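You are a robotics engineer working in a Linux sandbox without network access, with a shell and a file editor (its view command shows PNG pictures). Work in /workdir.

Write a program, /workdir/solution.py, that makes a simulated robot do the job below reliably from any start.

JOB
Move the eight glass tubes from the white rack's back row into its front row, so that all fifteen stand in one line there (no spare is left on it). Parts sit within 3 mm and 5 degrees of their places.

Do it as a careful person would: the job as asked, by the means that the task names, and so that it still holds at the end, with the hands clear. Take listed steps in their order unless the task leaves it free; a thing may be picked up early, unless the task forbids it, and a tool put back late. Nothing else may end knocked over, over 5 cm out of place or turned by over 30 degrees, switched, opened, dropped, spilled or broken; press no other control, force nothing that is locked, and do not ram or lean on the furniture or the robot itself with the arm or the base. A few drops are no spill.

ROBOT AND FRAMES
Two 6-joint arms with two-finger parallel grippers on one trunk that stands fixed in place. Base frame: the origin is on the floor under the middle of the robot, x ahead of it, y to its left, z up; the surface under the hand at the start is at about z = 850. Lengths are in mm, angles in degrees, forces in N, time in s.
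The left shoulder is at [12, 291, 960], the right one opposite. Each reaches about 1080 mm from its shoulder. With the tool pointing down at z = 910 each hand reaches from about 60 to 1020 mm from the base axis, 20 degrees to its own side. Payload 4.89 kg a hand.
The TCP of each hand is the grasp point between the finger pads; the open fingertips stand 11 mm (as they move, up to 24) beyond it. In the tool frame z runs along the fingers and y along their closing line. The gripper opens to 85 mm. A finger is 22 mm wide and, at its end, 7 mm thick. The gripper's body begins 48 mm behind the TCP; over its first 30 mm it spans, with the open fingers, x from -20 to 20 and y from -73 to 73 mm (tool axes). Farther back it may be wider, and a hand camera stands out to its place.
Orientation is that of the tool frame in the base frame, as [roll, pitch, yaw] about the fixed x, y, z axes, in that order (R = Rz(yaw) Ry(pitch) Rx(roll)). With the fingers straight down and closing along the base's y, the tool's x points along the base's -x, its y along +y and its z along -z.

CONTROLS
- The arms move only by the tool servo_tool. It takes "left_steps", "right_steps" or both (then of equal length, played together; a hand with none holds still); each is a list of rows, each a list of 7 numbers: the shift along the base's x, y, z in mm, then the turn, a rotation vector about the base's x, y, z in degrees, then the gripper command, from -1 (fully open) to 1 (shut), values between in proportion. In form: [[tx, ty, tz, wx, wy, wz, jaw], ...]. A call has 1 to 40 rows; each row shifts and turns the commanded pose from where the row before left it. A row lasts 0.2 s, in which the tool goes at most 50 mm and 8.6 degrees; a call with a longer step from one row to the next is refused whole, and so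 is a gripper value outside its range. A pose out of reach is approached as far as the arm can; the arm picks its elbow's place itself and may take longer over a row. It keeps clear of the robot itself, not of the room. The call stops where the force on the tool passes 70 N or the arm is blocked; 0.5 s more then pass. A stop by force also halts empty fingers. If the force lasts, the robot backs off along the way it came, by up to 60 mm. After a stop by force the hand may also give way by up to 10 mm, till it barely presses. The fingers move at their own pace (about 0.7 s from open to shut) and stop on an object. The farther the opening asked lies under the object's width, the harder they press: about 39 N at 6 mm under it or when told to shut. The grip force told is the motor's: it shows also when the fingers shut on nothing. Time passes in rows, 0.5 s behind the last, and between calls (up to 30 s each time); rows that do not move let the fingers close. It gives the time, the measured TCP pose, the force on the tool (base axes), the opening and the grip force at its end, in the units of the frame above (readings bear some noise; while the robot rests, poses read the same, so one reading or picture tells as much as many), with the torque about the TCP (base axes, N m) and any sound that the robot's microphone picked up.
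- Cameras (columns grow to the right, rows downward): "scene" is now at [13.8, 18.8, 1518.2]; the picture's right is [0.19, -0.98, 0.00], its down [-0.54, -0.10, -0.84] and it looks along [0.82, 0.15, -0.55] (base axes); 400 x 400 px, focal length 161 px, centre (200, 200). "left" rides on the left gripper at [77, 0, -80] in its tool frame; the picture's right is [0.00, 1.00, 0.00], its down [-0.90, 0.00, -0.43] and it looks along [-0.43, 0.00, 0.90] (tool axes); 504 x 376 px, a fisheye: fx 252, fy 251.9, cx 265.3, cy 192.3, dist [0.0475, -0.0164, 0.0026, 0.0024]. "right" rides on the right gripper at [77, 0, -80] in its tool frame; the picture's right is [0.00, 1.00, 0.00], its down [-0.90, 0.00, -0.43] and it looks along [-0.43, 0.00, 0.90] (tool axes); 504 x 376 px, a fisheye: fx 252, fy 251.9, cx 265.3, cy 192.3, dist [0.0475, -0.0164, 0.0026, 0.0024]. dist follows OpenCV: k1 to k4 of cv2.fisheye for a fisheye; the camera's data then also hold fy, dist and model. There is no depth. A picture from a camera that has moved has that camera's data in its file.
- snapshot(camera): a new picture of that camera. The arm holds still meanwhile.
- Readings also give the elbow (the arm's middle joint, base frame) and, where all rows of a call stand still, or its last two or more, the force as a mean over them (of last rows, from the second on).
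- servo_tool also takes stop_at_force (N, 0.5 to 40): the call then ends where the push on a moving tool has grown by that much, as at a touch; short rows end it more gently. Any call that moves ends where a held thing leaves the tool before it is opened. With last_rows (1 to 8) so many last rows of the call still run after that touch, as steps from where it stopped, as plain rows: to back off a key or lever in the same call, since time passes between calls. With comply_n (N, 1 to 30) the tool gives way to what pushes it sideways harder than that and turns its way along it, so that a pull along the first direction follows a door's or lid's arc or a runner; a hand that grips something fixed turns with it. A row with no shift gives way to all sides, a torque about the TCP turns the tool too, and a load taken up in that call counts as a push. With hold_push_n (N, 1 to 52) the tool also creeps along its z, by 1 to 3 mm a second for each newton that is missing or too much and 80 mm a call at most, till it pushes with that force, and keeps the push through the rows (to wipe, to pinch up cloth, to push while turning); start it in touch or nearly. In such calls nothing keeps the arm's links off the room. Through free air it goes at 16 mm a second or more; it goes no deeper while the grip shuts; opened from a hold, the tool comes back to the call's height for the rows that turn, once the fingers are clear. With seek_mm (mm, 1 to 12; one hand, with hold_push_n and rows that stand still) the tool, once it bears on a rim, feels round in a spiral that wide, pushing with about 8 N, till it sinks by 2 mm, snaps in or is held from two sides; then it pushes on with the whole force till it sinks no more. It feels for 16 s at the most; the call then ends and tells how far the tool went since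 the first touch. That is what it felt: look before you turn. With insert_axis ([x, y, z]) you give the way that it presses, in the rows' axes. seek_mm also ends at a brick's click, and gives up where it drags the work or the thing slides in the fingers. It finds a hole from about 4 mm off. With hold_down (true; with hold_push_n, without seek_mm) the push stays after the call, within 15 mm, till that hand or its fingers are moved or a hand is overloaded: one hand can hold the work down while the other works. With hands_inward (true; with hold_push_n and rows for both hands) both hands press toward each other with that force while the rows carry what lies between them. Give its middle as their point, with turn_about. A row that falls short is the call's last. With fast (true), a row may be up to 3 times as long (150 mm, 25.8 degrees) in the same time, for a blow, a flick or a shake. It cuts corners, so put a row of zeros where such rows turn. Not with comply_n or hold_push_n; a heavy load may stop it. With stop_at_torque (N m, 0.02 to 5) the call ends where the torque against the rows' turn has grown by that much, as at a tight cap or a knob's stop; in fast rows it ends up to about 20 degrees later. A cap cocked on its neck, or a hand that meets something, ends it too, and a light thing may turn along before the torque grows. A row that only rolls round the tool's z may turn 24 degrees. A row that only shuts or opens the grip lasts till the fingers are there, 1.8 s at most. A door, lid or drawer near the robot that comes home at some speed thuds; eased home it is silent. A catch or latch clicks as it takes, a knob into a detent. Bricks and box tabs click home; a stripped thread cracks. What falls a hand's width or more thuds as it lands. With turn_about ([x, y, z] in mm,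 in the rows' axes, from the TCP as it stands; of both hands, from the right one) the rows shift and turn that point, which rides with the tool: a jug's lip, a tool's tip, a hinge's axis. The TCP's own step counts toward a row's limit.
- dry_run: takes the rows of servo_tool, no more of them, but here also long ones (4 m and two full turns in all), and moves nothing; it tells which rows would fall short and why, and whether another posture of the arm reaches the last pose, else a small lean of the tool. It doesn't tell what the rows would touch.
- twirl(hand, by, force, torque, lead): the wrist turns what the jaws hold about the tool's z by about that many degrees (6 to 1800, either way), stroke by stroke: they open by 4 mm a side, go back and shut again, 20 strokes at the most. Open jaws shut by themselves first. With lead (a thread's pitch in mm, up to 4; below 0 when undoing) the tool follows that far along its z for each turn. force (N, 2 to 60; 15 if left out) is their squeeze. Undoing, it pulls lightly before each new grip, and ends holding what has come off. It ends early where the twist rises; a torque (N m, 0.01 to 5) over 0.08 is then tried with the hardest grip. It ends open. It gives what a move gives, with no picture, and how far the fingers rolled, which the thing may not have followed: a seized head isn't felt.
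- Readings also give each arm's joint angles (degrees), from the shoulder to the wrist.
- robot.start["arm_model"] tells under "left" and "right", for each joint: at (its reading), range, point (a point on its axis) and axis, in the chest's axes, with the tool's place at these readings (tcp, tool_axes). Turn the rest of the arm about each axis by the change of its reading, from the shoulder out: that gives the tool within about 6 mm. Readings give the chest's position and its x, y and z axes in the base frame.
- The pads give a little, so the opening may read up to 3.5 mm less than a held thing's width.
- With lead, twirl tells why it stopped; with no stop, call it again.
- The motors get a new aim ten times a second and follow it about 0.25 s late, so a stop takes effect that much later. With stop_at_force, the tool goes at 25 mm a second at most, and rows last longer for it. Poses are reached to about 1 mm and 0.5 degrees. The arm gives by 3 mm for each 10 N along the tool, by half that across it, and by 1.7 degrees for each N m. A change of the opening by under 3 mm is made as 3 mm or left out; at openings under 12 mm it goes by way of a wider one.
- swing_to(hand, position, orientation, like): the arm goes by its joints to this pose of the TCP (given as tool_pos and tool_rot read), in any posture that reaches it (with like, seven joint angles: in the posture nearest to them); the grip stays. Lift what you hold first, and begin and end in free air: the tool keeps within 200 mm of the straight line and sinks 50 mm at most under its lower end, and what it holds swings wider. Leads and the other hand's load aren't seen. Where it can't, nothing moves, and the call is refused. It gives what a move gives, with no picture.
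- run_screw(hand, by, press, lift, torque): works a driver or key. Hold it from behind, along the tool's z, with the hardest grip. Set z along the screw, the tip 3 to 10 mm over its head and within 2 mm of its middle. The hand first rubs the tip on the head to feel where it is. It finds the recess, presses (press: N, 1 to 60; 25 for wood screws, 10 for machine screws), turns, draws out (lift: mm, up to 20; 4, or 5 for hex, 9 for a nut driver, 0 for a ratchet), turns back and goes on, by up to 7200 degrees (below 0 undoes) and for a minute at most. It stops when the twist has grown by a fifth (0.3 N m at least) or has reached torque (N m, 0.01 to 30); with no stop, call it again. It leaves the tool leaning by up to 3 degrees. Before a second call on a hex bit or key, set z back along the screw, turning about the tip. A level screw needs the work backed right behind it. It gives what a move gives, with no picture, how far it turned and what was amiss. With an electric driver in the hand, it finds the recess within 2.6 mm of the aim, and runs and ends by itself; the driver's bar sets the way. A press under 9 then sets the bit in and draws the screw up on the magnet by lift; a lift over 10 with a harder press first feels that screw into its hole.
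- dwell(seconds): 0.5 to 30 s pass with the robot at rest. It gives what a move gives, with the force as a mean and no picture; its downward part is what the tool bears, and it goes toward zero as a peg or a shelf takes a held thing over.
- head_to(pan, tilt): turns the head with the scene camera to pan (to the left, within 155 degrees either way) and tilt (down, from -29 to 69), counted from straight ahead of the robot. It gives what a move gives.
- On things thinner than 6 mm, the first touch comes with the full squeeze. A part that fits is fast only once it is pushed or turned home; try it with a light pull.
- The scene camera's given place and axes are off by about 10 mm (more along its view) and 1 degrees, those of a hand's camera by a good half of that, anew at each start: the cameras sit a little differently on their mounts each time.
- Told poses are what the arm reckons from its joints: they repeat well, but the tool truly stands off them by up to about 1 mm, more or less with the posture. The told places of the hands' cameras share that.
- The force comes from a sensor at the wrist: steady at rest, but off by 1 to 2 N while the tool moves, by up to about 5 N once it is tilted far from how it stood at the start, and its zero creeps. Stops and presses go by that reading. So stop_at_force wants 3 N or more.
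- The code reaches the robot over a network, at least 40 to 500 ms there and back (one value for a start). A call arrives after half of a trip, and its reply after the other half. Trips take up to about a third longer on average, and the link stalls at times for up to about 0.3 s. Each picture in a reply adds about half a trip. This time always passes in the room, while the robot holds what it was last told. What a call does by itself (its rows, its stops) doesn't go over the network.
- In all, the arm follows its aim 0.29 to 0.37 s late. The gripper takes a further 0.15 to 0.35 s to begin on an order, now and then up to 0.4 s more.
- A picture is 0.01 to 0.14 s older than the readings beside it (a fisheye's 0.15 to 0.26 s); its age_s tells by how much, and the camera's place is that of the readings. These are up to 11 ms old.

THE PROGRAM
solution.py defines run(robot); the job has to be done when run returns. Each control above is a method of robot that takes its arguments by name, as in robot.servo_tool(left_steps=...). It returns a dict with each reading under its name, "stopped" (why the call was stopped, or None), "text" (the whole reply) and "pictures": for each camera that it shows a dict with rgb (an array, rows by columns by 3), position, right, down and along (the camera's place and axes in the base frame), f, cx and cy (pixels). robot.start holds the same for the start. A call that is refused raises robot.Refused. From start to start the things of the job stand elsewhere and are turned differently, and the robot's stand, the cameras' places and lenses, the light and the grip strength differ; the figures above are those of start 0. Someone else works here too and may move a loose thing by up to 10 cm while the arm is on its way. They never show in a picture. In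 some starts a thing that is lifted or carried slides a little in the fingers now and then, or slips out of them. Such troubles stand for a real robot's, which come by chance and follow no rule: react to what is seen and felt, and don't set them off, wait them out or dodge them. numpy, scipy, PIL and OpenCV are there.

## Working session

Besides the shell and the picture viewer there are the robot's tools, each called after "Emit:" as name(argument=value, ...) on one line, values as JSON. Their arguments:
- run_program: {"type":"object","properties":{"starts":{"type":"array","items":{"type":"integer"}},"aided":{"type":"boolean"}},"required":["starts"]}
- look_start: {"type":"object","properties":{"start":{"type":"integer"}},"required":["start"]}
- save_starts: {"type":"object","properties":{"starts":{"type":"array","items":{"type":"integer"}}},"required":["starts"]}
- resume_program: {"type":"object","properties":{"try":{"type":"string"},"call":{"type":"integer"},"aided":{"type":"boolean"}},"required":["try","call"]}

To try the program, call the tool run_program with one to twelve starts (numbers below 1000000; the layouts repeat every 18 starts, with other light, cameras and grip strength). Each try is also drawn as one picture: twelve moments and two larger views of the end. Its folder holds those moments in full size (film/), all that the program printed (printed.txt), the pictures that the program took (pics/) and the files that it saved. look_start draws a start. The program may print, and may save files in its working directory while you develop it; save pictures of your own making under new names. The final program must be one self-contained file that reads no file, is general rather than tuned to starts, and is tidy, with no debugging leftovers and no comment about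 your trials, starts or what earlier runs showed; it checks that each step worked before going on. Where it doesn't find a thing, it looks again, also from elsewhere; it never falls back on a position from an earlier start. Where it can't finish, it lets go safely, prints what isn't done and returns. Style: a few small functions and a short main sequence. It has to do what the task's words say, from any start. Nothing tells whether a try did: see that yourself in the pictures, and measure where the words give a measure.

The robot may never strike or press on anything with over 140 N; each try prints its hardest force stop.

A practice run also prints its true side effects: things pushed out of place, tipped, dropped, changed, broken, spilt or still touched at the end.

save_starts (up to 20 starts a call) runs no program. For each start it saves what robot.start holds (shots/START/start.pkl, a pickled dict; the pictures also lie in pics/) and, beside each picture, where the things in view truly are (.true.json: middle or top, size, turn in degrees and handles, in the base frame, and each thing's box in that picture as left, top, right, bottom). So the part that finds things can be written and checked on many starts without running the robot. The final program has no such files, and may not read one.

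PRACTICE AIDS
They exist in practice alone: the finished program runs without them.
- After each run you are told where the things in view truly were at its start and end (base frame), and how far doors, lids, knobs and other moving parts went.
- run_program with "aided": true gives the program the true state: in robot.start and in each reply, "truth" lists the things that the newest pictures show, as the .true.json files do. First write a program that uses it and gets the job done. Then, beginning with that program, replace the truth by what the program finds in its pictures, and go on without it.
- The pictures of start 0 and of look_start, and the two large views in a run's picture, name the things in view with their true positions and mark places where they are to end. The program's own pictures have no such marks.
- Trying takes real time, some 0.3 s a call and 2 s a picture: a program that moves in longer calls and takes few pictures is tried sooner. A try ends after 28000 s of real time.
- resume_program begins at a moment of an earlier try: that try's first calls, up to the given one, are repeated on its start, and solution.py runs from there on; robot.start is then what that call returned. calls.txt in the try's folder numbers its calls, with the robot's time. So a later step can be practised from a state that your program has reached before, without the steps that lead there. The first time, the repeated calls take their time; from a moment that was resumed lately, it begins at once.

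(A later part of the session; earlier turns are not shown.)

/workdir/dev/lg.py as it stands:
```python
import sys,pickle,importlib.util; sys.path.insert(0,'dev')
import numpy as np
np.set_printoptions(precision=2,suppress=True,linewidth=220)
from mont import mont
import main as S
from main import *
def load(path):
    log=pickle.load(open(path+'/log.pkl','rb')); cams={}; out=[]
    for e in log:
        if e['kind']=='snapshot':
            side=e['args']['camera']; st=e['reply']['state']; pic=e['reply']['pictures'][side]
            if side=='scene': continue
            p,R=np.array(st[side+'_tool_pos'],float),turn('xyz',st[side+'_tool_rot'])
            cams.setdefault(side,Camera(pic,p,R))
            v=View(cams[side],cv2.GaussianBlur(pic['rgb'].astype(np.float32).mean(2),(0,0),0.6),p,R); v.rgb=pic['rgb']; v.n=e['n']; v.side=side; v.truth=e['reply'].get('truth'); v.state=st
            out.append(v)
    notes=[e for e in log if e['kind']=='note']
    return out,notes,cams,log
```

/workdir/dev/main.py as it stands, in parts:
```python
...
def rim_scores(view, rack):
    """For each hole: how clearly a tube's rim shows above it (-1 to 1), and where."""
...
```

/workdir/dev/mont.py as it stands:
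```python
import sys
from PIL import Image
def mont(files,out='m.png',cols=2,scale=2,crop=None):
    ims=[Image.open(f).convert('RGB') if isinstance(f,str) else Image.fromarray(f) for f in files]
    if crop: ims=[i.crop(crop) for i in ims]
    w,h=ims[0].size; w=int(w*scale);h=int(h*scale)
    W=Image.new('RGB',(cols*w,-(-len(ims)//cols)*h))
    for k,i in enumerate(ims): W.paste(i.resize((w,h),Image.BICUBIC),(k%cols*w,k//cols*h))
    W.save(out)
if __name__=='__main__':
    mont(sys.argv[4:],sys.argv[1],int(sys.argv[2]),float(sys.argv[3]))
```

Emit:
run_program(starts=[2,17,9,1,3,5], aided=true)

```text
start 2: the program ran to its end; ended at 31 s after 17 calls; force stops 0; side effects: none; picture: runs/008_start2/film.png
truly, at the start (base frame, mm): glass test tube middle [847.0, 6.0, 937.0], turned -90.0 degrees; glass test tube middle [847.0, -9.0, 937.0], turned -90.0 degrees; glass test tube middle [847.0, -24.0, 937.0], turned -90.0 degrees; glass test tube middle [847.0, -39.0, 937.0], turned -90.0 degrees; glass test tube middle [847.0, -54.0, 937.0], turned -90.0 degrees; glass test tube middle [847.0, -70.0, 937.0], turned -90.0 degrees; glass test tube middle [847.0, -85.0, 937.0], turned -90.0 degrees; glass test tube middle [782.0, -115.0, 937.0], turned -90.0 degrees; glass test tube middle [782.0, -131.0, 937.0], turned -90.0 degrees; glass test tube middle [782.0, -146.0, 937.0], turned -90.0 degrees; glass test tube middle [782.0, -161.0, 937.0], turned -90.0 degrees; glass test tube middle [782.0, -176.0, 937.0], turned -90.0 degrees; glass test tube middle [782.0, -192.0, 937.0], turned -90.0 degrees; glass test tube middle [782.0, -206.0, 937.0], turned -90.0 degrees; glass test tube middle [846.0, 368.0, 905.0], turned -64.0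 degrees; tube stopper middle [812.0, 381.0, 957.0], turned -64.0 degrees
truly, at the end (base frame, mm): glass test tube middle [847.0, 6.0, 937.0], turned -90.0 degrees; glass test tube middle [847.0, -9.0, 937.0], turned -90.0 degrees; glass test tube middle [847.0, -24.0, 937.0], turned -90.0 degrees; glass test tube middle [847.0, -39.0, 937.0], turned -90.0 degrees; glass test tube middle [847.0, -54.0, 937.0], turned -90.0 degrees; glass test tube middle [847.0, -70.0, 937.0], turned -90.0 degrees; glass test tube middle [847.0, -85.0, 937.0], turned -90.0 degrees; glass test tube middle [847.0, -100.0, 937.0], turned -90.0 degrees; glass test tube middle [782.0, -115.0, 937.0], turned -90.0 degrees; glass test tube middle [782.0, -131.0, 937.0], turned -90.0 degrees; glass test tube middle [782.0, -146.0, 937.0], turned -90.0 degrees; glass test tube middle [782.0, -161.0, 937.0], turned -90.0 degrees; glass test tube middle [782.0, -176.0, 937.0], turned -90.0 degrees; glass test tube middle [782.0, -192.0, 937.0], turned -90.0 degrees; glass test tube middle [782.0, -206.0, 937.0], turned -90.0 degrees; glass test tube middle [823.0, 415.0, 905.0], turned -64.0 degrees
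[6] count fits=[-15.5  -2.9  -2.8 -12.4] 
[8] count fits=[-31.9  -4.8  -5.4 -24.1] 
[10] count fits=[-42.6  -8.2  -6.4 -36.3] 
[12] count fits=[-51.4 -10.7  -7.9 -48.7] 
[14] count fits=[-61.9 -11.9  -8.9 -60.2] 
[14] survey rack=[814.26 -99.52 952.44   0.28] error=[10.83  2.12 -4.77  0.36 -0.09  0.15] contrast=[0.86 0.8  0.76 0.77 0.73] 
[14] rims least=0.38 most=0.15 n=14 
[15] transfer source=(3, 0) target=(0, 12) lean=35 
[17] count fits=[ 0.3 -1.  -0.5 -9.7] 
Not done: the rack has moved
.
.
.
.
.
.
.
.
.
.
.
.
.
.
.
.
.
.
.
.
.
.
.
.
.
.
.
.
.
.
.
.
.
.
.
.
.
.
.
.

start 17: the program ran to its end; ended at 188 s after 124 calls; force stops 0; side effects: none; picture: runs/008_start17/film.png
truly, at the start (base frame, mm): glass test tube middle [747.0, -70.0, 937.0], turned -90.0 degrees; glass test tube middle [747.0, -85.0, 937.0], turned -90.0 degrees; glass test tube middle [747.0, -100.0, 937.0], turned -90.0 degrees; glass test tube middle [682.0, -115.0, 937.0], turned -90.0 degrees; glass test tube middle [682.0, -130.0, 937.0], turned -90.0 degrees; glass test tube middle [682.0, -145.0, 937.0], turned -90.0 degrees; glass test tube middle [682.0, -161.0, 937.0], turned -90.0 degrees; glass test tube middle [682.0, -176.0, 937.0], turned -90.0 degrees; glass test tube middle [682.0, -191.0, 937.0], turned -90.0 degrees; glass test tube middle [683.0, -206.0, 937.0], turned -90.0 degrees; glass test tube middle [698.0, 320.0, 905.0], turned -82.0 degrees; glass test tube middle [705.0, 269.0, 905.0], turned -82.0 degrees; tube stopper middle [676.0, 292.0, 957.0], turned -82.0 degrees; tube stopper middle [673.0, 318.0, 957.0], turned -82.0 degrees; tube stopper middle [669.0, 344.0, 957.0], turned -82.0 degrees; blank tube middle [687.0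, 214.0, 905.0], turned -82.0 degrees
truly, at the end (base frame, mm): glass test tube middle [683.0, -99.0, 937.0], turned -91.0 degrees; glass test tube middle [683.0, -84.0, 937.0], turned -90.0 degrees; glass test tube middle [684.0, -68.0, 937.0], turned -90.0 degrees; glass test tube middle [684.0, -53.0, 937.0], turned -90.0 degrees; glass test tube middle [685.0, -38.0, 937.0], turned -90.0 degrees; glass test tube middle [685.0, -23.0, 937.0], turned -89.0 degrees; glass test tube middle [685.0, -8.0, 937.0], turned -90.0 degrees; glass test tube middle [749.0, -100.0, 937.0], turned -91.0 degrees; glass test tube middle [684.0, -114.0, 937.0], turned -91.0 degrees; glass test tube middle [684.0, -129.0, 937.0], turned -91.0 degrees; glass test tube middle [684.0, -144.0, 937.0], turned -91.0 degrees; glass test tube middle [684.0, -160.0, 937.0], turned -91.0 degrees; glass test tube middle [684.0, -175.0, 937.0], turned -91.0 degrees; glass test tube middle [683.0, -191.0, 937.0], turned -91.0 degrees; glass test tube middle [683.0, -206.0, 937.0], turned -91.0 degrees; glass test tube middle [698.0, 320.0, 905.0], turned -82.0 degrees
1.   0.5 34.5]  | tube-tip [ -0.1   -1.97 -68.96] tilt 0
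[79] transfer source=(3, 4) target=(0, 3) lean=10 
[81] count fits=[-12.5  -3.9  -3.1 -10.4] 
[81] track moved=[ 0.34 -0.02  0.   -0.03] contrast=0.82 n=43 
[81] rim score=0.23 shift=[ 2.   0.5 34.5] 
[83] grip width=11.6  | tube-tip [ -0.4   -1.77 -23.26] tilt 0
[84] lifted width=11.6  | tube-tip [ -0.1   -1.77 -23.06] tilt 0
[87] carried width=11.6  | tube-tip [ -0.7   -2.67 -22.76] tilt 0
[88] count fits=[-11.9  -3.1  -0.5  -6.2] 
[88] track moved=[-0.3   0.31  0.   -0.02] contrast=0.73 n=42 
[90] over  | tube-tip [ -0.2   -2.37 -22.86] tilt 0
[91] pushed left=[ 0.11  0.38 -0.38]  | tube-tip [ -0.6   -2.07 -23.16] tilt 0
[94] count fits=[-10.6  -3.9  -2.   -9.5] 
[94] track moved=[ 0.33 -0.32  0.    0.07] contrast=0.7 n=38 
[94] seated score=0.07 shift=[ 1.5  0.5 34.5]  | tube-tip [  0.2   -1.97 -68.36] tilt 1
[94] transfer source=(3, 5) target=(0, 2) lean=10 
[96] count fits=[-12.8  -3.5  -2.5 -11.4] 
[96] track moved=[-0.44  0.15  0.   -0.06] contrast=0.82 n=44 
[96] rim score=0.26 shift=[ 2.   0.5 34.5] 
[98] grip width=11.6  | tube-tip [ -0.36  -2.07 -22.76] tilt 0
[99] lifted width=11.6  | tube-tip [ -0.36  -1.97 -22.06] tilt 0
[102] carried width=11.6  | tube-tip [  0.14  -1.77 -22.36] tilt 0
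[103] count fits=[-12.1  -3.5  -0.5  -6.6] 
[103] track moved=[-0.14 -0.06  0.   -0.01] contrast=0.67 n=42 
[105] over  | tube-tip [ -0.    -1.87 -22.46] tilt 0
[106] pushed left=[ 0.62  0.3  -0.58]  | tube-tip [ -0.96  -2.97 -22.96] tilt 0
[109] count fits=[-9.4 -4.  -1.3 -9.2] 
[109] track moved=[0.32 0.02 0.   0.11] contrast=0.7 n=35 
[109] seated score=0.11 shift=[ 0.   0.5 34.5]  | tube-tip [  0.34  -1.67 -67.46] tilt 1
[109] transfer source=(3, 6) target=(0, 1) lean=10 
[111] count fits=[-13.2  -3.3  -2.7 -12.2] 
[111] track moved=[-0.12 -0.23  0.   -0.08] contrast=0.81 n=46 
[111] rim score=0.21 shift=[ 2.   0.5 34.5] 
[113] grip width=11.6  | tube-tip [ -0.56  -2.37 -22.26] tilt 1
[114] lifted width=11.6  | tube-tip [ -0.66  -2.17 -21.46] tilt 1
[117] carried width=11.6  | tube-tip [ -0.46  -1.17 -21.76] tilt 1
[118] count fits=[-11.7  -3.8  -0.4  -6.3] 
[118] track moved=[-0.1   0.24  0.   -0.05] contrast=0.65 n=40 
[120] over  | tube-tip [ -0.3   -1.37 -21.96] tilt 1
[121] pushed left=[ 0.84  0.07 -1.38]  | tube-tip [ -0.5   -1.97 -22.16] tilt 1
[124] count fits=[-8.7 -5.3  0.1 -8.8] 
Not done: the rack has moved
.
.
.
.
.
.
.
.
.
.
.
.
.
.
.
.
.
.
.
.
.
.
.
.
.
.
.
.
.
.
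.
.
.
.
.
.
.
.
.
.

start 9: the program ran to its end; ended at 183 s after 120 calls; force stops 0; side effects: none; picture: runs/008_start9/film.png
truly, at the start (base frame, mm): glass test tube middle [847.0, 206.0, 937.0], turned -90.0 degrees; glass test tube middle [847.0, 191.0, 937.0], turned -90.0 degrees; glass test tube middle [847.0, 176.0, 937.0], turned -90.0 degrees; glass test tube middle [847.0, 161.0, 937.0], turned -90.0 degrees; glass test tube middle [847.0, 146.0, 937.0], turned -90.0 degrees; glass test tube middle [847.0, 130.0, 937.0], turned -90.0 degrees; glass test tube middle [847.0, 115.0, 937.0], turned -90.0 degrees; glass test tube middle [847.0, 100.0, 937.0], turned -90.0 degrees; glass test tube middle [782.0, 69.0, 937.0], turned -90.0 degrees; glass test tube middle [782.0, 54.0, 937.0], turned -90.0 degrees; glass test tube middle [782.0, 39.0, 937.0], turned -90.0 degrees; glass test tube middle [782.0, 24.0, 937.0], turned -90.0 degrees; glass test tube middle [782.0, 8.0, 937.0], turned -90.0 degrees; glass test tube middle [783.0, -6.0, 937.0], turned -90.0 degrees
truly, at the end (base frame, mm): glass test tube middle [781.0, 100.0, 937.0], turned -90.0 degrees; glass test tube middle [781.0, 115.0, 937.0], turned -90.0 degrees; glass test tube middle [781.0, 130.0, 937.0], turned -90.0 degrees; glass test tube middle [782.0, 146.0, 937.0], turned -89.0 degrees; glass test tube middle [782.0, 161.0, 937.0], turned -90.0 degrees; glass test tube middle [782.0, 176.0, 937.0], turned -90.0 degrees; glass test tube middle [782.0, 191.0, 937.0], turned -90.0 degrees; glass test tube middle [847.0, 100.0, 937.0], turned -90.0 degrees; glass test tube middle [782.0, 85.0, 937.0], turned -90.0 degrees; glass test tube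 middle [782.0, 70.0, 937.0], turned -90.0 degrees; glass test tube middle [782.0, 54.0, 937.0], turned -90.0 degrees; glass test tube middle [783.0, 39.0, 937.0], turned -90.0 degrees; glass test tube middle [783.0, 24.0, 937.0], turned -90.0 degrees; glass test tube middle [783.0, 9.0, 937.0], turned -90.0 degrees; glass test tube middle [783.0, -7.0, 937.0], turned -90.0 degrees; glass test tube middle [875.0, 630.0, 905.0], turned -88.0 degrees
d score=0.11 shift=[ 0.5  0.5 34.5]  | tube-tip [ -0.35  -1.73 -67.66] tilt 1
[75] transfer source=(3, 4) target=(0, 3) lean=10 
[77] count fits=[-11.6  -3.5  -2.4 -10.3] 
[77] track moved=[0.55 0.42 0.   0.02] contrast=0.79 n=41 
[77] rim score=0.5 shift=[ 2.   0.5 34.5] 
[79] grip width=11.6  | tube-tip [ -0.65  -2.13 -24.56] tilt 1
[80] lifted width=11.6  | tube-tip [ -0.75  -2.63 -23.56] tilt 1
[83] carried width=11.6  | tube-tip [ -0.85  -2.93 -23.96] tilt 0
[84] count fits=[-11.9  -4.2  -0.7 -10.4] 
[84] track moved=[-0.12 -0.38  0.   -0.02] contrast=0.71 n=44 
[86] over  | tube-tip [ -0.65  -2.93 -23.36] tilt 0
[87] pushed left=[0.36 0.55 0.06]  | tube-tip [ -0.45  -3.03 -24.46] tilt 0
[90] count fits=[-8.9 -3.5 -1.8 -9.1] 
[90] track moved=[-0.22 -0.14  0.   -0.03] contrast=0.68 n=39 
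[90] seated score=0.21 shift=[ 1.5  1.  34.5]  | tube-tip [ -0.35  -1.83 -70.56] tilt 1
[90] transfer source=(3, 5) target=(0, 2) lean=10 
[92] count fits=[-12.5  -3.2  -2.8 -11.3] 
[92] track moved=[0.13 0.13 0.   0.03] contrast=0.81 n=42 
[92] rim score=0.38 shift=[ 2.   0.5 34.5] 
[94] grip width=11.6  | tube-tip [ -1.15  -2.03 -24.46] tilt 0
[95] lifted width=11.6  | tube-tip [ -1.05  -2.13 -24.06] tilt 0
[98] carried width=11.6  | tube-tip [ -0.75  -1.83 -24.46] tilt 0
[99] count fits=[-11.1  -4.2  -0.7 -10.1] 
[99] track moved=[ 0.09 -0.03  0.   -0.01] contrast=0.7 n=41 
[101] over  | tube-tip [ -0.65  -1.63 -23.46] tilt 0
[102] pushed left=[0.55 0.19 0.36]  | tube-tip [ -0.65  -1.83 -23.76] tilt 0
[105] count fits=[-8.4 -3.4 -1.1 -7.8] 
[105] track moved=[-0.07 -0.06  0.   -0.01] contrast=0.66 n=37 
[105] seated score=0.25 shift=[ 1.5  0.5 34.5]  | tube-tip [ -0.85  -1.93 -69.76] tilt 0
[105] transfer source=(3, 6) target=(0, 1) lean=10 
[107] count fits=[-13.8  -3.4  -2.8 -12.4] 
[107] track moved=[-0.21  0.2   0.    0.01] contrast=0.81 n=45 
[107] rim score=0.44 shift=[ 1.5  0.  34.5] 
[109] grip width=11.6  | tube-tip [ -0.85  -2.09 -23.97] tilt 1
[110] lifted width=11.6  | tube-tip [ -0.55  -1.93 -23.46] tilt 0
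[113] carried width=11.6  | tube-tip [ -0.45  -1.73 -22.96] tilt 0
[114] count fits=[-10.5  -3.5  -0.2  -8. ] 
[114] track moved=[0.28 0.26 0.   0.04] contrast=0.66 n=38 
[116] over  | tube-tip [ -0.55  -1.73 -23.76] tilt 0
[117] pushed left=[ 0.93 -0.57 -0.34]  | tube-tip [ -0.95  -1.63 -24.06] tilt 0
[120] count fits=[-7.7 -4.3  0.1 -7.1] 
Not done: the rack has moved
.
.
.
.
.
.
.
.
.
.
.
.
.
.
.
.
.
.
.
.
.
.
.
.
.
.
.
.
.
.
.
.
.
.
.
.
.
.
.
.

start 1: the program ran to its end; ended at 102 s after 53 calls; force stops 0; side effects: none; picture: runs/008_start1/film.png
truly, at the start (base frame, mm): glass test tube middle [697.0, 57.0, 937.0], turned -90.0 degrees; glass test tube middle [697.0, 41.0, 937.0], turned -90.0 degrees; glass test tube middle [697.0, 26.0, 937.0], turned -90.0 degrees; glass test tube middle [697.0, 11.0, 937.0], turned -90.0 degrees; glass test tube middle [697.0, -4.0, 937.0], turned -90.0 degrees; glass test tube middle [697.0, -20.0, 937.0], turned -90.0 degrees; glass test tube middle [697.0, -35.0, 937.0], turned -90.0 degrees; glass test tube middle [697.0, -50.0, 937.0], turned -90.0 degrees; glass test tube middle [632.0, -65.0, 937.0], turned -90.0 degrees; glass test tube middle [632.0, -80.0, 937.0], turned -90.0 degrees; glass test tube middle [632.0, -95.0, 937.0], turned -90.0 degrees; glass test tube middle [632.0, -111.0, 937.0], turned -90.0 degrees; glass test tube middle [632.0, -126.0, 937.0], turned -90.0 degrees; glass test tube middle [632.0, -141.0, 937.0], turned -90.0 degrees; glass test tube middle [633.0, -156.0, 937.0], turned -90.0 degrees; glass test tube middle [685.0, 497.0, 905.0], turned -85.0 degrees
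truly, at the end (base frame, mm): glass test tube middle [697.0, 57.0, 937.0], turned -90.0 degrees; glass test tube middle [697.0, 41.0, 937.0], turned -90.0 degrees; glass test tube middle [697.0, 26.0, 937.0], turned -90.0 degrees; glass test tube middle [697.0, 11.0, 937.0], turned -90.0 degrees; glass test tube middle [697.0, -4.0, 937.0], turned -90.0 degrees; glass test tube middle [697.0, -20.0, 937.0], turned -90.0 degrees; glass test tube middle [697.0, -35.0, 937.0], turned -90.0 degrees; glass test tube middle [697.0, -50.0, 937.0], turned -90.0 degrees; glass test tube middle [632.0, -65.0, 937.0], turned -90.0 degrees; glass test tube middle [632.0, -80.0, 937.0], turned -90.0 degrees; glass test tube middle [632.0, -95.0, 937.0], turned -90.0 degrees; glass test tube middle [632.0, -111.0, 937.0], turned -90.0 degrees; glass test tube middle [632.0, -126.0, 937.0], turned -90.0 degrees; glass test tube middle [632.0, -141.0, 937.0], turned -90.0 degrees; glass test tube middle [633.0, -156.0, 937.0], turned -90.0 degrees; glass test tube middle [685.0, 497.0, 905.0], turned -85.0 degrees
[6] count fits=[-14.9  -2.9  -2.9 -13. ] 
[8] count fits=[-15.7   3.1  -6.4 -18.9] 
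[10] count fits=[-11.2  -6.5  -5.9 -14.1] 
[12] count fits=[-11.2  -5.4  -6.7 -20.3] 
[14] count fits=[-27.3  -2.5  -6.  -17.3] 
[14] survey rack=[653.34 -55.32 954.94  -0.15] error=[-2.23  5.8   6.11 -0.31 -0.42  0.37] contrast=[0.46 0.75 0.03 0.46 0.19] 
[19] count fits=[-14.2  -3.1  -2.9 -12.6] 
[21] count fits=[-15.6   3.5  -6.7 -17.7] 
[23] count fits=[-11.5  -6.8  -5.5 -14. ] 
[25] count fits=[ -7.6  -6.4  -5.5 -18.6] 
[27] count fits=[-22.2  -2.4  -6.7 -21.4] 
[27] survey rack=[654.16 -55.33 954.68  -0.08] error=[-2.82  5.27  6.16 -0.2  -0.45  0.31] contrast=[0.51 0.75 0.04 0.2  0.08] 
[32] count fits=[-14.4  -2.9  -2.7 -11.9] 
[34] count fits=[-16.9   3.3  -6.4 -19.4] 
[36] count fits=[-11.2  -6.4  -6.4 -14.3] 
[38] count fits=[ -8.3  -6.3  -6.6 -20.2] 
[40] count fits=[-22.5  -3.1  -6.3 -20.4] 
[40] survey rack=[653.67 -55.54 954.71   0.13] error=[-3.05  5.91  6.13 -0.1  -0.56  0.11] contrast=[0.46 0.75 0.04 0.32 0.13] 
[45] count fits=[-14.2  -2.8  -2.7 -12.1] 
[47] count fits=[-14.2  -0.9  -3.2 -18.3] 
[49] count fits=[ -8.9   3.5  -7.3 -11.9] 
[51] count fits=[-21.5  -4.   -6.5 -18.3] 
[53] count fits=[-27.   -4.2  -4.4 -13.6] 
[53] survey rack=[653.22 -55.69 954.79  -0.08] error=[-2.47  6.45  6.19 -0.21 -0.59  0.31] contrast=[0.38 0.76 0.06 0.44 0.18] 
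Not done: the rack was not found
.
.
.
.
.
.
.
.
.
.
.
.
.
.
.
.
.
.
.
.
.
.
.
.
.
.
.
.
.
.
.
.
.
.
.
.
.
.
.
.

start 3: the program ran to its end; ended at 224 s after 133 calls; force stops 0; side effects: tube is still touched; picture: runs/008_start3/film.png
truly, at the start (base frame, mm): glass test tube middle [747.0, 106.0, 937.0], turned -90.0 degrees; glass test tube middle [747.0, 91.0, 937.0], turned -90.0 degrees; glass test tube middle [747.0, 76.0, 937.0], turned -90.0 degrees; glass test tube middle [747.0, 61.0, 937.0], turned -90.0 degrees; glass test tube middle [747.0, 46.0, 937.0], turned -90.0 degrees; glass test tube middle [747.0, 30.0, 937.0], turned -90.0 degrees; glass test tube middle [747.0, 0.0, 937.0], turned -90.0 degrees; glass test tube middle [682.0, -15.0, 937.0], turned -90.0 degrees; glass test tube middle [682.0, -31.0, 937.0], turned -90.0 degrees; glass test tube middle [682.0, -46.0, 937.0], turned -90.0 degrees; glass test tube middle [682.0, -61.0, 937.0], turned -90.0 degrees; glass test tube middle [682.0, -76.0, 937.0], turned -90.0 degrees; glass test tube middle [682.0, -92.0, 937.0], turned -90.0 degrees; glass test tube middle [682.0, -106.0, 937.0], turned -90.0 degrees; glass test tube middle [783.0, 528.0, 905.0], turned -92.0 degrees; glass test tube middle [781.0, 476.0, 905.0], turned -92.0 degrees
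truly, at the end (base frame, mm): glass test tube middle [682.0, 0.0, 937.0], turned -90.0 degrees; glass test tube middle [682.0, 15.0, 937.0], turned -90.0 degrees; glass test tube middle [682.0, 31.0, 937.0], turned -90.0 degrees; glass test tube middle [682.0, 46.0, 937.0], turned -90.0 degrees; glass test tube middle [681.0, 61.0, 937.0], turned -89.0 degrees; glass test tube middle [682.0, 76.0, 937.0], turned -90.0 degrees; glass test tube middle [682.0, 91.0, 937.0], turned -90.0 degrees; glass test tube middle [682.0, 107.0, 1016.0], turned -89.0 degrees; glass test tube middle [682.0, -15.0, 937.0], turned -90.0 degrees; glass test tube middle [682.0, -30.0, 937.0], turned -90.0 degrees; glass test tube middle [682.0, -46.0, 937.0], turned -90.0 degrees; glass test tube middle [682.0, -61.0, 937.0], turned -90.0 degrees; glass test tube middle [682.0, -76.0, 937.0], turned -90.0 degrees; glass test tube middle [683.0, -91.0, 937.0], turned -90.0 degrees; glass test tube middle [683.0, -106.0, 937.0], turned -90.0 degrees; glass test tube middle [783.0, 528.0, 905.0], turned -92.0 degrees
24.14] tilt 0
[91] pushed left=[-0.08  0.04  0.23]  | tube-tip [ -0.2   -1.16 -24.84] tilt 0
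[94] count fits=[-9.1 -3.5 -2.  -9.1] 
[94] track moved=[ 0.08 -0.22  0.   -0.01] contrast=0.7 n=40 
[94] seated score=0.29 shift=[-1.   0.5 34.5]  | tube-tip [ -0.2   -1.26 -69.94] tilt 0
[94] transfer source=(3, 5) target=(0, 2) lean=10 
[96] count fits=[-13.4  -3.7  -1.7 -11.9] 
[96] track moved=[-0.08 -0.02  0.    0.04] contrast=0.82 n=44 
[96] rim score=0.67 shift=[ 2.   0.5 34.5] 
[98] grip width=11.5  | tube-tip [ -0.24  -1.16 -24.44] tilt 0
[99] lifted width=11.5  | tube-tip [ -0.1   -1.36 -24.14] tilt 0
[102] carried width=11.5  | tube-tip [  0.2   -1.06 -23.94] tilt 0
[103] count fits=[-10.8  -3.4  -0.9  -6.2] 
[103] track moved=[-0.03  0.07  0.   -0.02] contrast=0.64 n=40 
[105] over  | tube-tip [  0.4   -1.16 -24.04] tilt 0
[106] pushed left=[ 0.66 -0.39 -0.17]  | tube-tip [  0.11  -0.72 -24.45] tilt 0
[109] count fits=[-8.5 -3.3 -0.7 -8.4] 
[109] track moved=[ 0.05 -0.09  0.    0.02] contrast=0.68 n=38 
[109] seated score=0.29 shift=[ 1.   0.5 34.5]  | tube-tip [  0.4   -0.96 -69.24] tilt 0
[109] transfer source=(3, 6) target=(0, 1) lean=10 
[111] count fits=[-13.6  -3.4  -1.9 -12.8] 
[111] track moved=[-0.09  0.31  0.   -0.09] contrast=0.82 n=47 
[111] rim score=0.67 shift=[ 1.5  0.5 34.5] 
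[113] grip width=11.5  | tube-tip [  0.41  -1.42 -23.75] tilt 0
[114] lifted width=11.5  | tube-tip [  0.2   -1.46 -23.14] tilt 0
[117] carried width=11.5  | tube-tip [ -0.1   -1.26 -23.44] tilt 0
[118] count fits=[-10.5  -3.8  -0.2  -4.6] 
[118] track moved=[0.01 0.06 0.   0.11] contrast=0.65 n=36 
[120] over  | tube-tip [ -0.14  -1.02 -23.55] tilt 0
[121] pushed left=[ 1.07 -0.54 -1.07]  | tube-tip [ -0.24  -1.02 -23.55] tilt 0
[124] count fits=[-8.  -5.1 -0.5 -7.3] 
[124] track moved=[-0.15 -0.47  0.   -0.04] contrast=0.68 n=37 
[124] seated score=0.29 shift=[ 1.5  1.  34.5]  | tube-tip [  0.26  -0.82 -68.85] tilt 1
[124] transfer source=(3, 7) target=(0, 0) lean=10 
[126] count fits=[-12.4  -2.2  -2.  -13. ] 
[126] track moved=[ 0.09  0.29  0.   -0.07] contrast=0.81 n=48 
[126] rim score=0.26 shift=[ 1.   0.5 34.5] 
[128] grip width=11.5  | tube-tip [ -0.34  -0.52 -33.95] tilt 0
[129] lifted width=11.5  | tube-tip [ -0.19  -0.22 -33.35] tilt 0
[132] carried width=11.5  | tube-tip [  0.16  -0.72 -33.95] tilt 0
[133] count fits=[-10.1  -4.6   0.5  -6.1] 
Not done: the rack has moved
.
.
.
.
.
.
.
.
.
.
.
.
.
.
.
.
.
.
.
.
.
.
.
.
.
.
.
.
.
.
.
.
.
.
.
.
.
.
.
.

start 5: the program ran to its end; ended at 141 s after 90 calls; force stops 0; side effects: none; picture: runs/008_start5/film.png
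truly, at the start (base frame, mm): glass test tube middle [847.0, 106.0, 937.0], turned -90.0 degrees; glass test tube middle [847.0, 91.0, 937.0], turned -90.0 degrees; glass test tube middle [847.0, 76.0, 937.0], turned -90.0 degrees; glass test tube middle [847.0, 61.0, 937.0], turned -90.0 degrees; glass test tube middle [847.0, 46.0, 937.0], turned -90.0 degrees; glass test tube middle [847.0, 30.0, 937.0], turned -90.0 degrees; glass test tube middle [847.0, 15.0, 937.0], turned -90.0 degrees; glass test tube middle [847.0, 0.0, 937.0], turned -90.0 degrees; glass test tube middle [782.0, -76.0, 937.0], turned -90.0 degrees; glass test tube middle [782.0, -92.0, 937.0], turned -90.0 degrees; glass test tube middle [782.0, -106.0, 937.0], turned -90.0 degrees; glass test tube middle [877.0, 366.0, 905.0], turned -99.0 degrees
truly, at the end (base frame, mm): glass test tube middle [782.0, 0.0, 937.0], turned -90.0 degrees; glass test tube middle [781.0, 15.0, 937.0], turned -90.0 degrees; glass test tube middle [781.0, 30.0, 937.0], turned -90.0 degrees; glass test tube middle [781.0, 46.0, 937.0], turned -90.0 degrees; glass test tube middle [781.0, 61.0, 937.0], turned -90.0 degrees; glass test tube middle [847.0, 30.0, 937.0], turned -90.0 degrees; glass test tube middle [847.0, 15.0, 937.0], turned -90.0 degrees; glass test tube middle [847.0, 0.0, 937.0], turned -90.0 degrees; glass test tube middle [782.0, -15.0, 937.0], turned -90.0 degrees; glass test tube middle [782.0, -30.0, 937.0], turned -90.0 degrees; glass test tube middle [782.0, -46.0, 937.0], turned -90.0 degrees; glass test tube middle [782.0, -61.0, 937.0], turned -90.0 degrees; glass test tube middle [782.0, -76.0, 937.0], turned -90.0 degrees; glass test tube middle [782.0, -91.0, 937.0],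 turned -90.0 degrees; glass test tube middle [782.0, -106.0, 937.0], turned -90.0 degrees; glass test tube middle [885.0, 418.0, 905.0], turned -99.0 degrees
score=0.62 shift=[ 0.   1.  34.5]  | tube-tip [ -0.06  -0.63 -68.56] tilt 1
[45] transfer source=(3, 2) target=(0, 5) lean=15 
[47] count fits=[-8.3 -4.7 -1.5 -9. ] 
[47] track moved=[-0.05  0.16  0.   -0.06] contrast=0.73 n=39 
[47] rim score=0.45 shift=[ 2.   0.5 34.5] 
[49] grip width=11.5  | tube-tip [  0.66  -1.03 -23.51] tilt 0
[50] lifted width=11.5  | tube-tip [  0.26  -1.17 -23.4 ] tilt 0
[53] carried width=11.5  | tube-tip [  0.42  -0.93 -23.01] tilt 0
[54] count fits=[-12.8  -3.6  -1.8  -9.3] 
[54] track moved=[-0.13 -0.35  0.    0.02] contrast=0.75 n=50 
[56] over  | tube-tip [  0.36  -1.03 -23.21] tilt 0
[57] pushed left=[ 0.57  0.75 -0.95]  | tube-tip [  0.22  -1.03 -23.41] tilt 0
[60] count fits=[-11.   -4.5  -0.7  -8. ] 
[60] track moved=[ 0.13  0.28  0.   -0.01] contrast=0.67 n=45 
[60] seated score=0.45 shift=[ 0.   1.5 34.5]  | tube-tip [  0.12  -1.03 -67.91] tilt 1
[60] transfer source=(3, 3) target=(0, 4) lean=15 
[62] count fits=[-9.2 -3.4 -1.8 -9.6] 
[62] track moved=[ 0.02 -0.27  0.   -0.01] contrast=0.75 n=41 
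[62] rim score=0.5 shift=[ 2.   1.  34.5] 
[64] grip width=11.5  | tube-tip [  0.42  -0.73 -22.61] tilt 1
[65] lifted width=11.5  | tube-tip [ -0.18  -0.43 -22.51] tilt 1
[68] carried width=11.5  | tube-tip [  0.32  -1.13 -22.41] tilt 1
[69] count fits=[-12.6  -3.7  -1.1  -8.7] 
[69] track moved=[-0.14  0.28  0.    0.02] contrast=0.75 n=47 
[71] over  | tube-tip [  0.12  -1.03 -22.51] tilt 1
[72] pushed left=[ 0.43  0.67 -1.25]  | tube-tip [  0.42  -0.43 -22.11] tilt 1
[75] count fits=[-10.2  -4.4  -0.7  -8.1] 
[75] track moved=[ 0.33 -0.04  0.   -0.04] contrast=0.67 n=42 
[75] seated score=0.54 shift=[-0.5  1.  34.5]  | tube-tip [ -0.18  -0.33 -67.11] tilt 1
[75] transfer source=(3, 4) target=(0, 3) lean=20 
[77] count fits=[-10.   -3.3  -2.4 -10.5] 
[77] track moved=[-0.56 -0.03  0.    0.02] contrast=0.76 n=45 
[77] rim score=0.35 shift=[ 2.   1.  34.5] 
[79] grip width=11.5  | tube-tip [  0.4   -0.61 -23.78] tilt 0
[80] lifted width=11.5  | tube-tip [  0.5   -0.61 -22.78] tilt 0
[83] carried width=11.5  | tube-tip [  0.9   -1.71 -23.78] tilt 0
[84] count fits=[-12.2  -3.8  -1.3  -7.4] 
[84] track moved=[ 0.1  -0.07  0.   -0.05] contrast=0.71 n=49 
[86] over  | tube-tip [  0.26  -1.61 -22.98] tilt 0
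[87] pushed left=[ 0.14  1.06 -1.63]  | tube-tip [  0.7   -1.51 -23.68] tilt 0
[90] count fits=[-9.8 -4.2  0.1 -7.7] 
Not done: the rack has moved
.
.
.
.
.
.
.
.
.
.
.
.
.
.
.
.
.
.
.
.
.
.
.
.
.
.
.
.
.
.
.
.
.
.
.
.
.
.
.
.
```

```bash
cd /workdir && python3 - <<'E'
import sys; sys.path.insert(0,'/workdir/dev')
from lg import *
ims=[]
for run in ('008_start2','008_start17','008_start9','008_start5'):
    V,N,C,_=load('runs/'+run)
    s=[n for n in N if n['tag']=='survey'][0]; C['left'].error=s['error']; r=s['rack']
    print(run)
    for v in V[1:6]: print(rim_scores(v,r)[0][0])
    ims+=[V[2].rgb,V[4].rgb]
mont(ims,cols=4,scale=1)
E
```

```text
008_start2
[-0.17 -0.18 -0.39 -0.33 -0.17 -0.21 -0.33 -0.03  0.29  0.44  0.31  0.35  0.06  0.24  0.67]
[-0.6  -0.36 -0.09 -0.24 -0.11 -0.04 -0.25 -0.19 -0.01  0.13 -0.31  0.09  0.15  0.38  0.65]
[-0.11 -0.21 -0.24 -0.24 -0.19 -0.34 -0.22 -0.26 -0.14 -0.02  0.05  0.16 -0.12  0.25  0.25]
[ 0.06 -0.09 -0.04  0.08 -0.06 -0.32 -0.25 -0.06  0.42  0.19  0.35  0.3  -0.02 -0.01 -0.29]
[ 0.05 -0.09  0.09 -0.21 -0.2   0.01 -0.03  0.01  0.26  0.28 -0.08 -0.25 -0.19 -0.27 -0.27]
008_start17
[-0.44 -0.22 -0.2  -0.5  -0.29 -0.17 -0.22 -0.33  0.06  0.26  0.28 -0.05 -0.    0.07  0.48]
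[ 0.   -0.04 -0.26 -0.39 -0.14 -0.11 -0.21 -0.23  0.57  0.86  0.92  0.85  0.85  0.88  0.4 ]
[-0.35 -0.07 -0.19 -0.33 -0.14 -0.12 -0.42 -0.2  -0.14 -0.39 -0.01  0.07 -0.19  0.03 -0.09]
[ 0.09  0.06 -0.08  0.05  0.02 -0.1  -0.33 -0.22  0.43  0.15  0.13  0.16 -0.12 -0.04 -0.24]
[ 0.01 -0.04 -0.07 -0.19 -0.42 -0.06  0.07 -0.04  0.05 -0.04 -0.04 -0.16 -0.19 -0.28 -0.23]
008_start9
[-0.15 -0.14 -0.09 -0.09 -0.18 -0.12 -0.12  0.04 -0.05  0.37  0.34  0.19 -0.11  0.32  0.58]
[-0.    0.05 -0.07  0.02 -0.13 -0.18 -0.21 -0.01  0.84  0.99  0.98  1.    0.98  0.94  0.67]
[-0.09 -0.21 -0.11 -0.11 -0.17 -0.14 -0.12 -0.15 -0.12 -0.19  0.08  0.5   0.44  0.47  0.57]
[ 0.03  0.05 -0.03 -0.05  0.06  0.04  0.04 -0.22  0.47  0.06  0.2   0.37  0.01  0.33  0.16]
[-0.25 -0.26 -0.28 -0.28 -0.31 -0.21 -0.1  -0.16  0.56  0.37  0.25 -0.18  0.05  0.11 -0.06]
008_start5
[-0.17 -0.24 -0.37 -0.16 -0.17 -0.1  -0.19 -0.06  0.24  0.36  0.29  0.16  0.12  0.39  0.61]
[ 0.    0.01 -0.08 -0.27 -0.01  0.02 -0.1  -0.05  0.58  0.88  0.98  0.98  0.96  0.96  0.43]
[-0.13 -0.08 -0.21 -0.2  -0.13 -0.13 -0.18 -0.22 -0.07 -0.08  0.03  0.22 -0.1   0.41  0.3 ]
[-0.03 -0.06 -0.04 -0.01 -0.11 -0.28 -0.29 -0.08  0.54  0.25  0.38  0.23  0.1   0.19  0.12]
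[ 0.08 -0.08 -0.04 -0.22 -0.22 -0.05 -0.01 -0.03  0.26  0.34  0.01 -0.24 -0.15 -0.26 -0.21]
```

View /workdir/m.png

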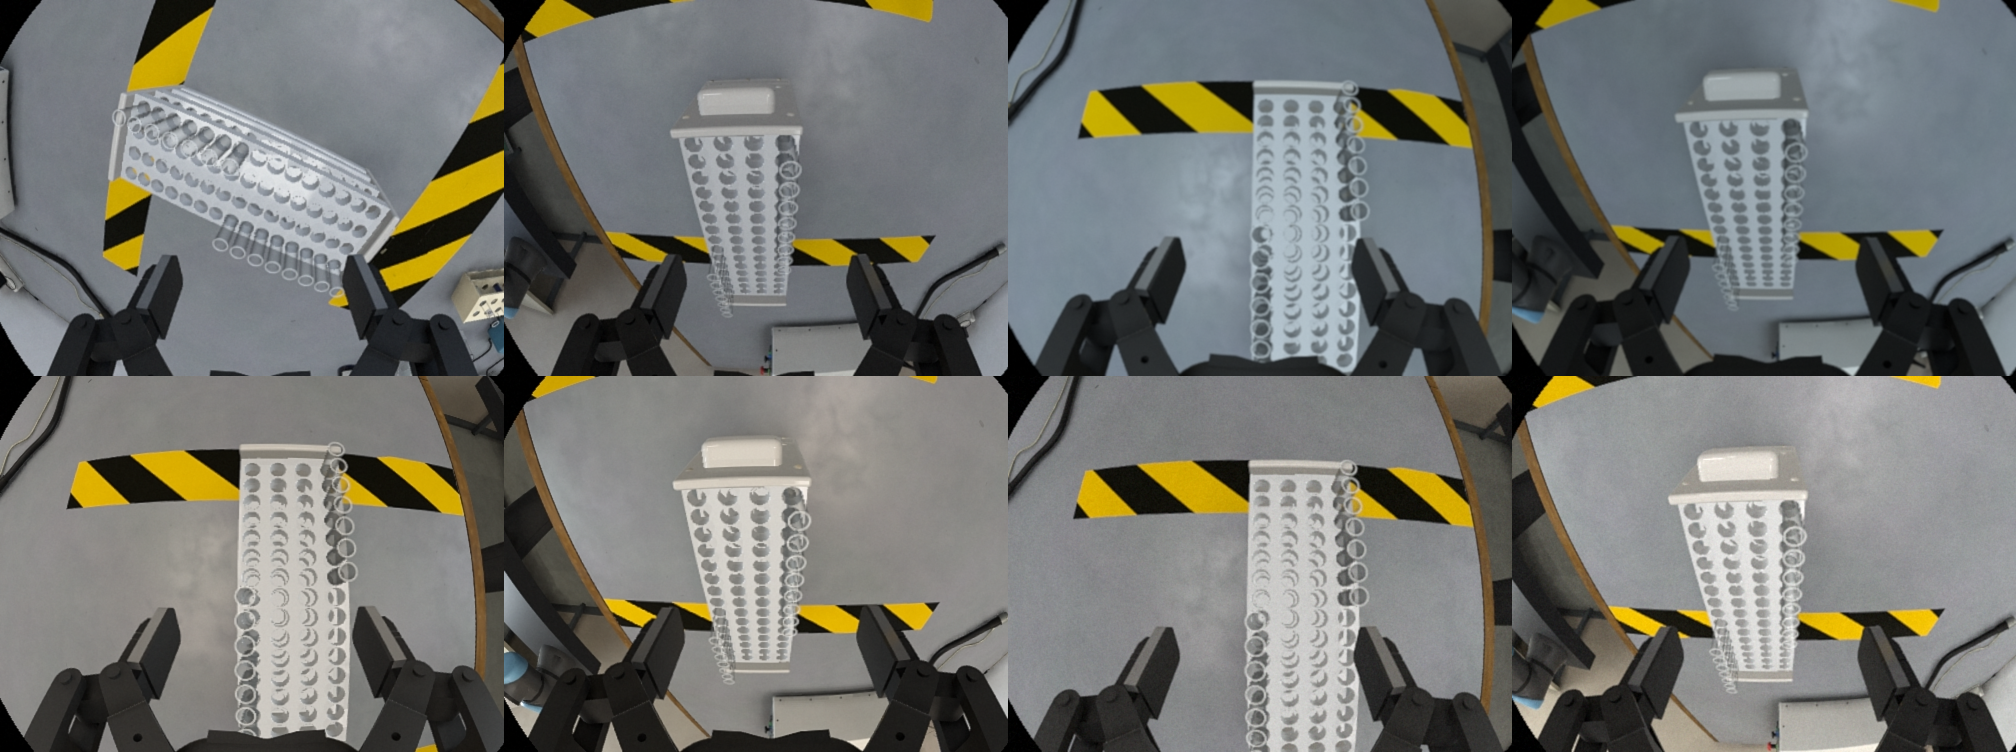

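```bash
cd /workdir && python3 - <<'E'
import sys; sys.path.insert(0,'/workdir/dev')
from lg import *
V,N,C,L=load('runs/008_start2')
for e in L:
    if e['kind']=='servo_tool' and 'left_steps' in e['args']:
        r=e['reply']; print(e['n'],len(e['args']['left_steps']),r['stopped'],r['left_tool_pos'],r['left_tool_rot'],r['left_joint angles'],[k for k in r if not k.startswith(('left_','right_','chest','head'))], np.sum(e['args']['left_steps'],0)[:6])
E
cat runs/008_start2/calls.txt | head -12 | cut -c1-200; head -3 runs/008_start2/printed.txt
```

```text
2 1 None [529.0, 187.4, 1158.9] [179.8, 0.0, -179.9] [11.7, 2.0, 0.0, 85.7, 87.6, 90.2, 11.8] ['stopped', 't', "left joints allow a turn about the tool's z of", 'truth', 'pictures'] [0. 0. 0. 0. 0. 0.]
3 7 None [649.4, 49.9, 1169.8] [179.8, 0.1, -179.9] [21.1, 27.9, 0.0, 51.0, 78.8, 90.2, 21.2] ['stopped', 't', "left joints allow a turn about the tool's z of", 'truth', 'pictures'] [ 121.  -137.4   11.1   -0.2   -0.    -0.1]
5 8 None [782.3, -70.0, 1065.2] [179.8, 11.9, -179.9] [26.9, 52.3, 0.0, 28.3, 91.2, 95.6, 26.5] ['stopped', 't', "left joints allow a turn about the tool's z of", 'truth', 'pictures'] [ 132.61 -119.22 -104.01    0.    -12.      0.  ]
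7 15 None [799.9, -72.0, 1055.9] [-172.1, 0.6, -156.1] [23.6, 65.2, 0.0, 2.7, 74.2, 85.2, 47.8] ['stopped', 't', 'left hand out of reach, approached as far as the arm can', "left joints allow a turn about the tool's z of", 'truth', 'pictures'] [ 69.29 -13.59 -34.57 -36.92  36.61  84.92]
9 9 None [775.3, -18.9, 1044.6] [-179.9, 20.1, 150.4] [21.5, 38.1, 0.0, 60.2, 118.2, 87.1, -7.6] ['stopped', 't', "left joints allow a turn about the tool's z of", 'truth', 'pictures'] [-24.5   53.35 -11.19   7.1  -20.41 -51.36]
11 10 None [833.5, -15.1, 1048.0] [-179.9, 15.0, 90.2] [16.7, 60.9, 0.0, 13.1, 78.4, 75.6, -72.5] ['stopped', 't', "left joints allow a turn about the tool's z of", 'truth', 'pictures'] [ 58.06   3.86   3.22   4.52   2.65 -60.11]
13 4 None [813.6, 4.0, 1053.2] [179.9, 30.1, 90.1] [11.8, 46.1, 0.0, 44.5, 97.5, 60.7, -76.2] ['stopped', 't', "left joints allow a turn about the tool's z of", 'truth', 'pictures'] [-19.79  18.88   5.09 -15.    -0.06  -0.24]
16 4 None [846.3, 20.9, 1027.0] [-180.0, 35.1, 90.1] [9.0, 50.1, 0.0, 42.6, 99.0, 55.4, -79.0] ['stopped', 't', "left joints allow a turn about the tool's z of", 'truth', 'pictures'] [ 32.5   16.71 -25.93  -5.    -0.02   0.15]
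1 2.1 s servo_tool
2 3.2 s servo_tool
3 5.5 s servo_tool
4 5.7 s snapshot
5 12.7 s servo_tool
6 12.9 s snapshot
7 15.2 s servo_tool
8 15.4 s snapshot
9 18.4 s servo_tool
10 18.6 s snapshot
11 21.9 s servo_tool
12 22.1 s snapshot
[6] count fits=[-15.5  -2.9  -2.8 -12.4] 
[8] count fits=[-31.9  -4.8  -5.4 -24.1] 
[10] count fits=[-42.6  -8.2  -6.4 -36.3] 
```

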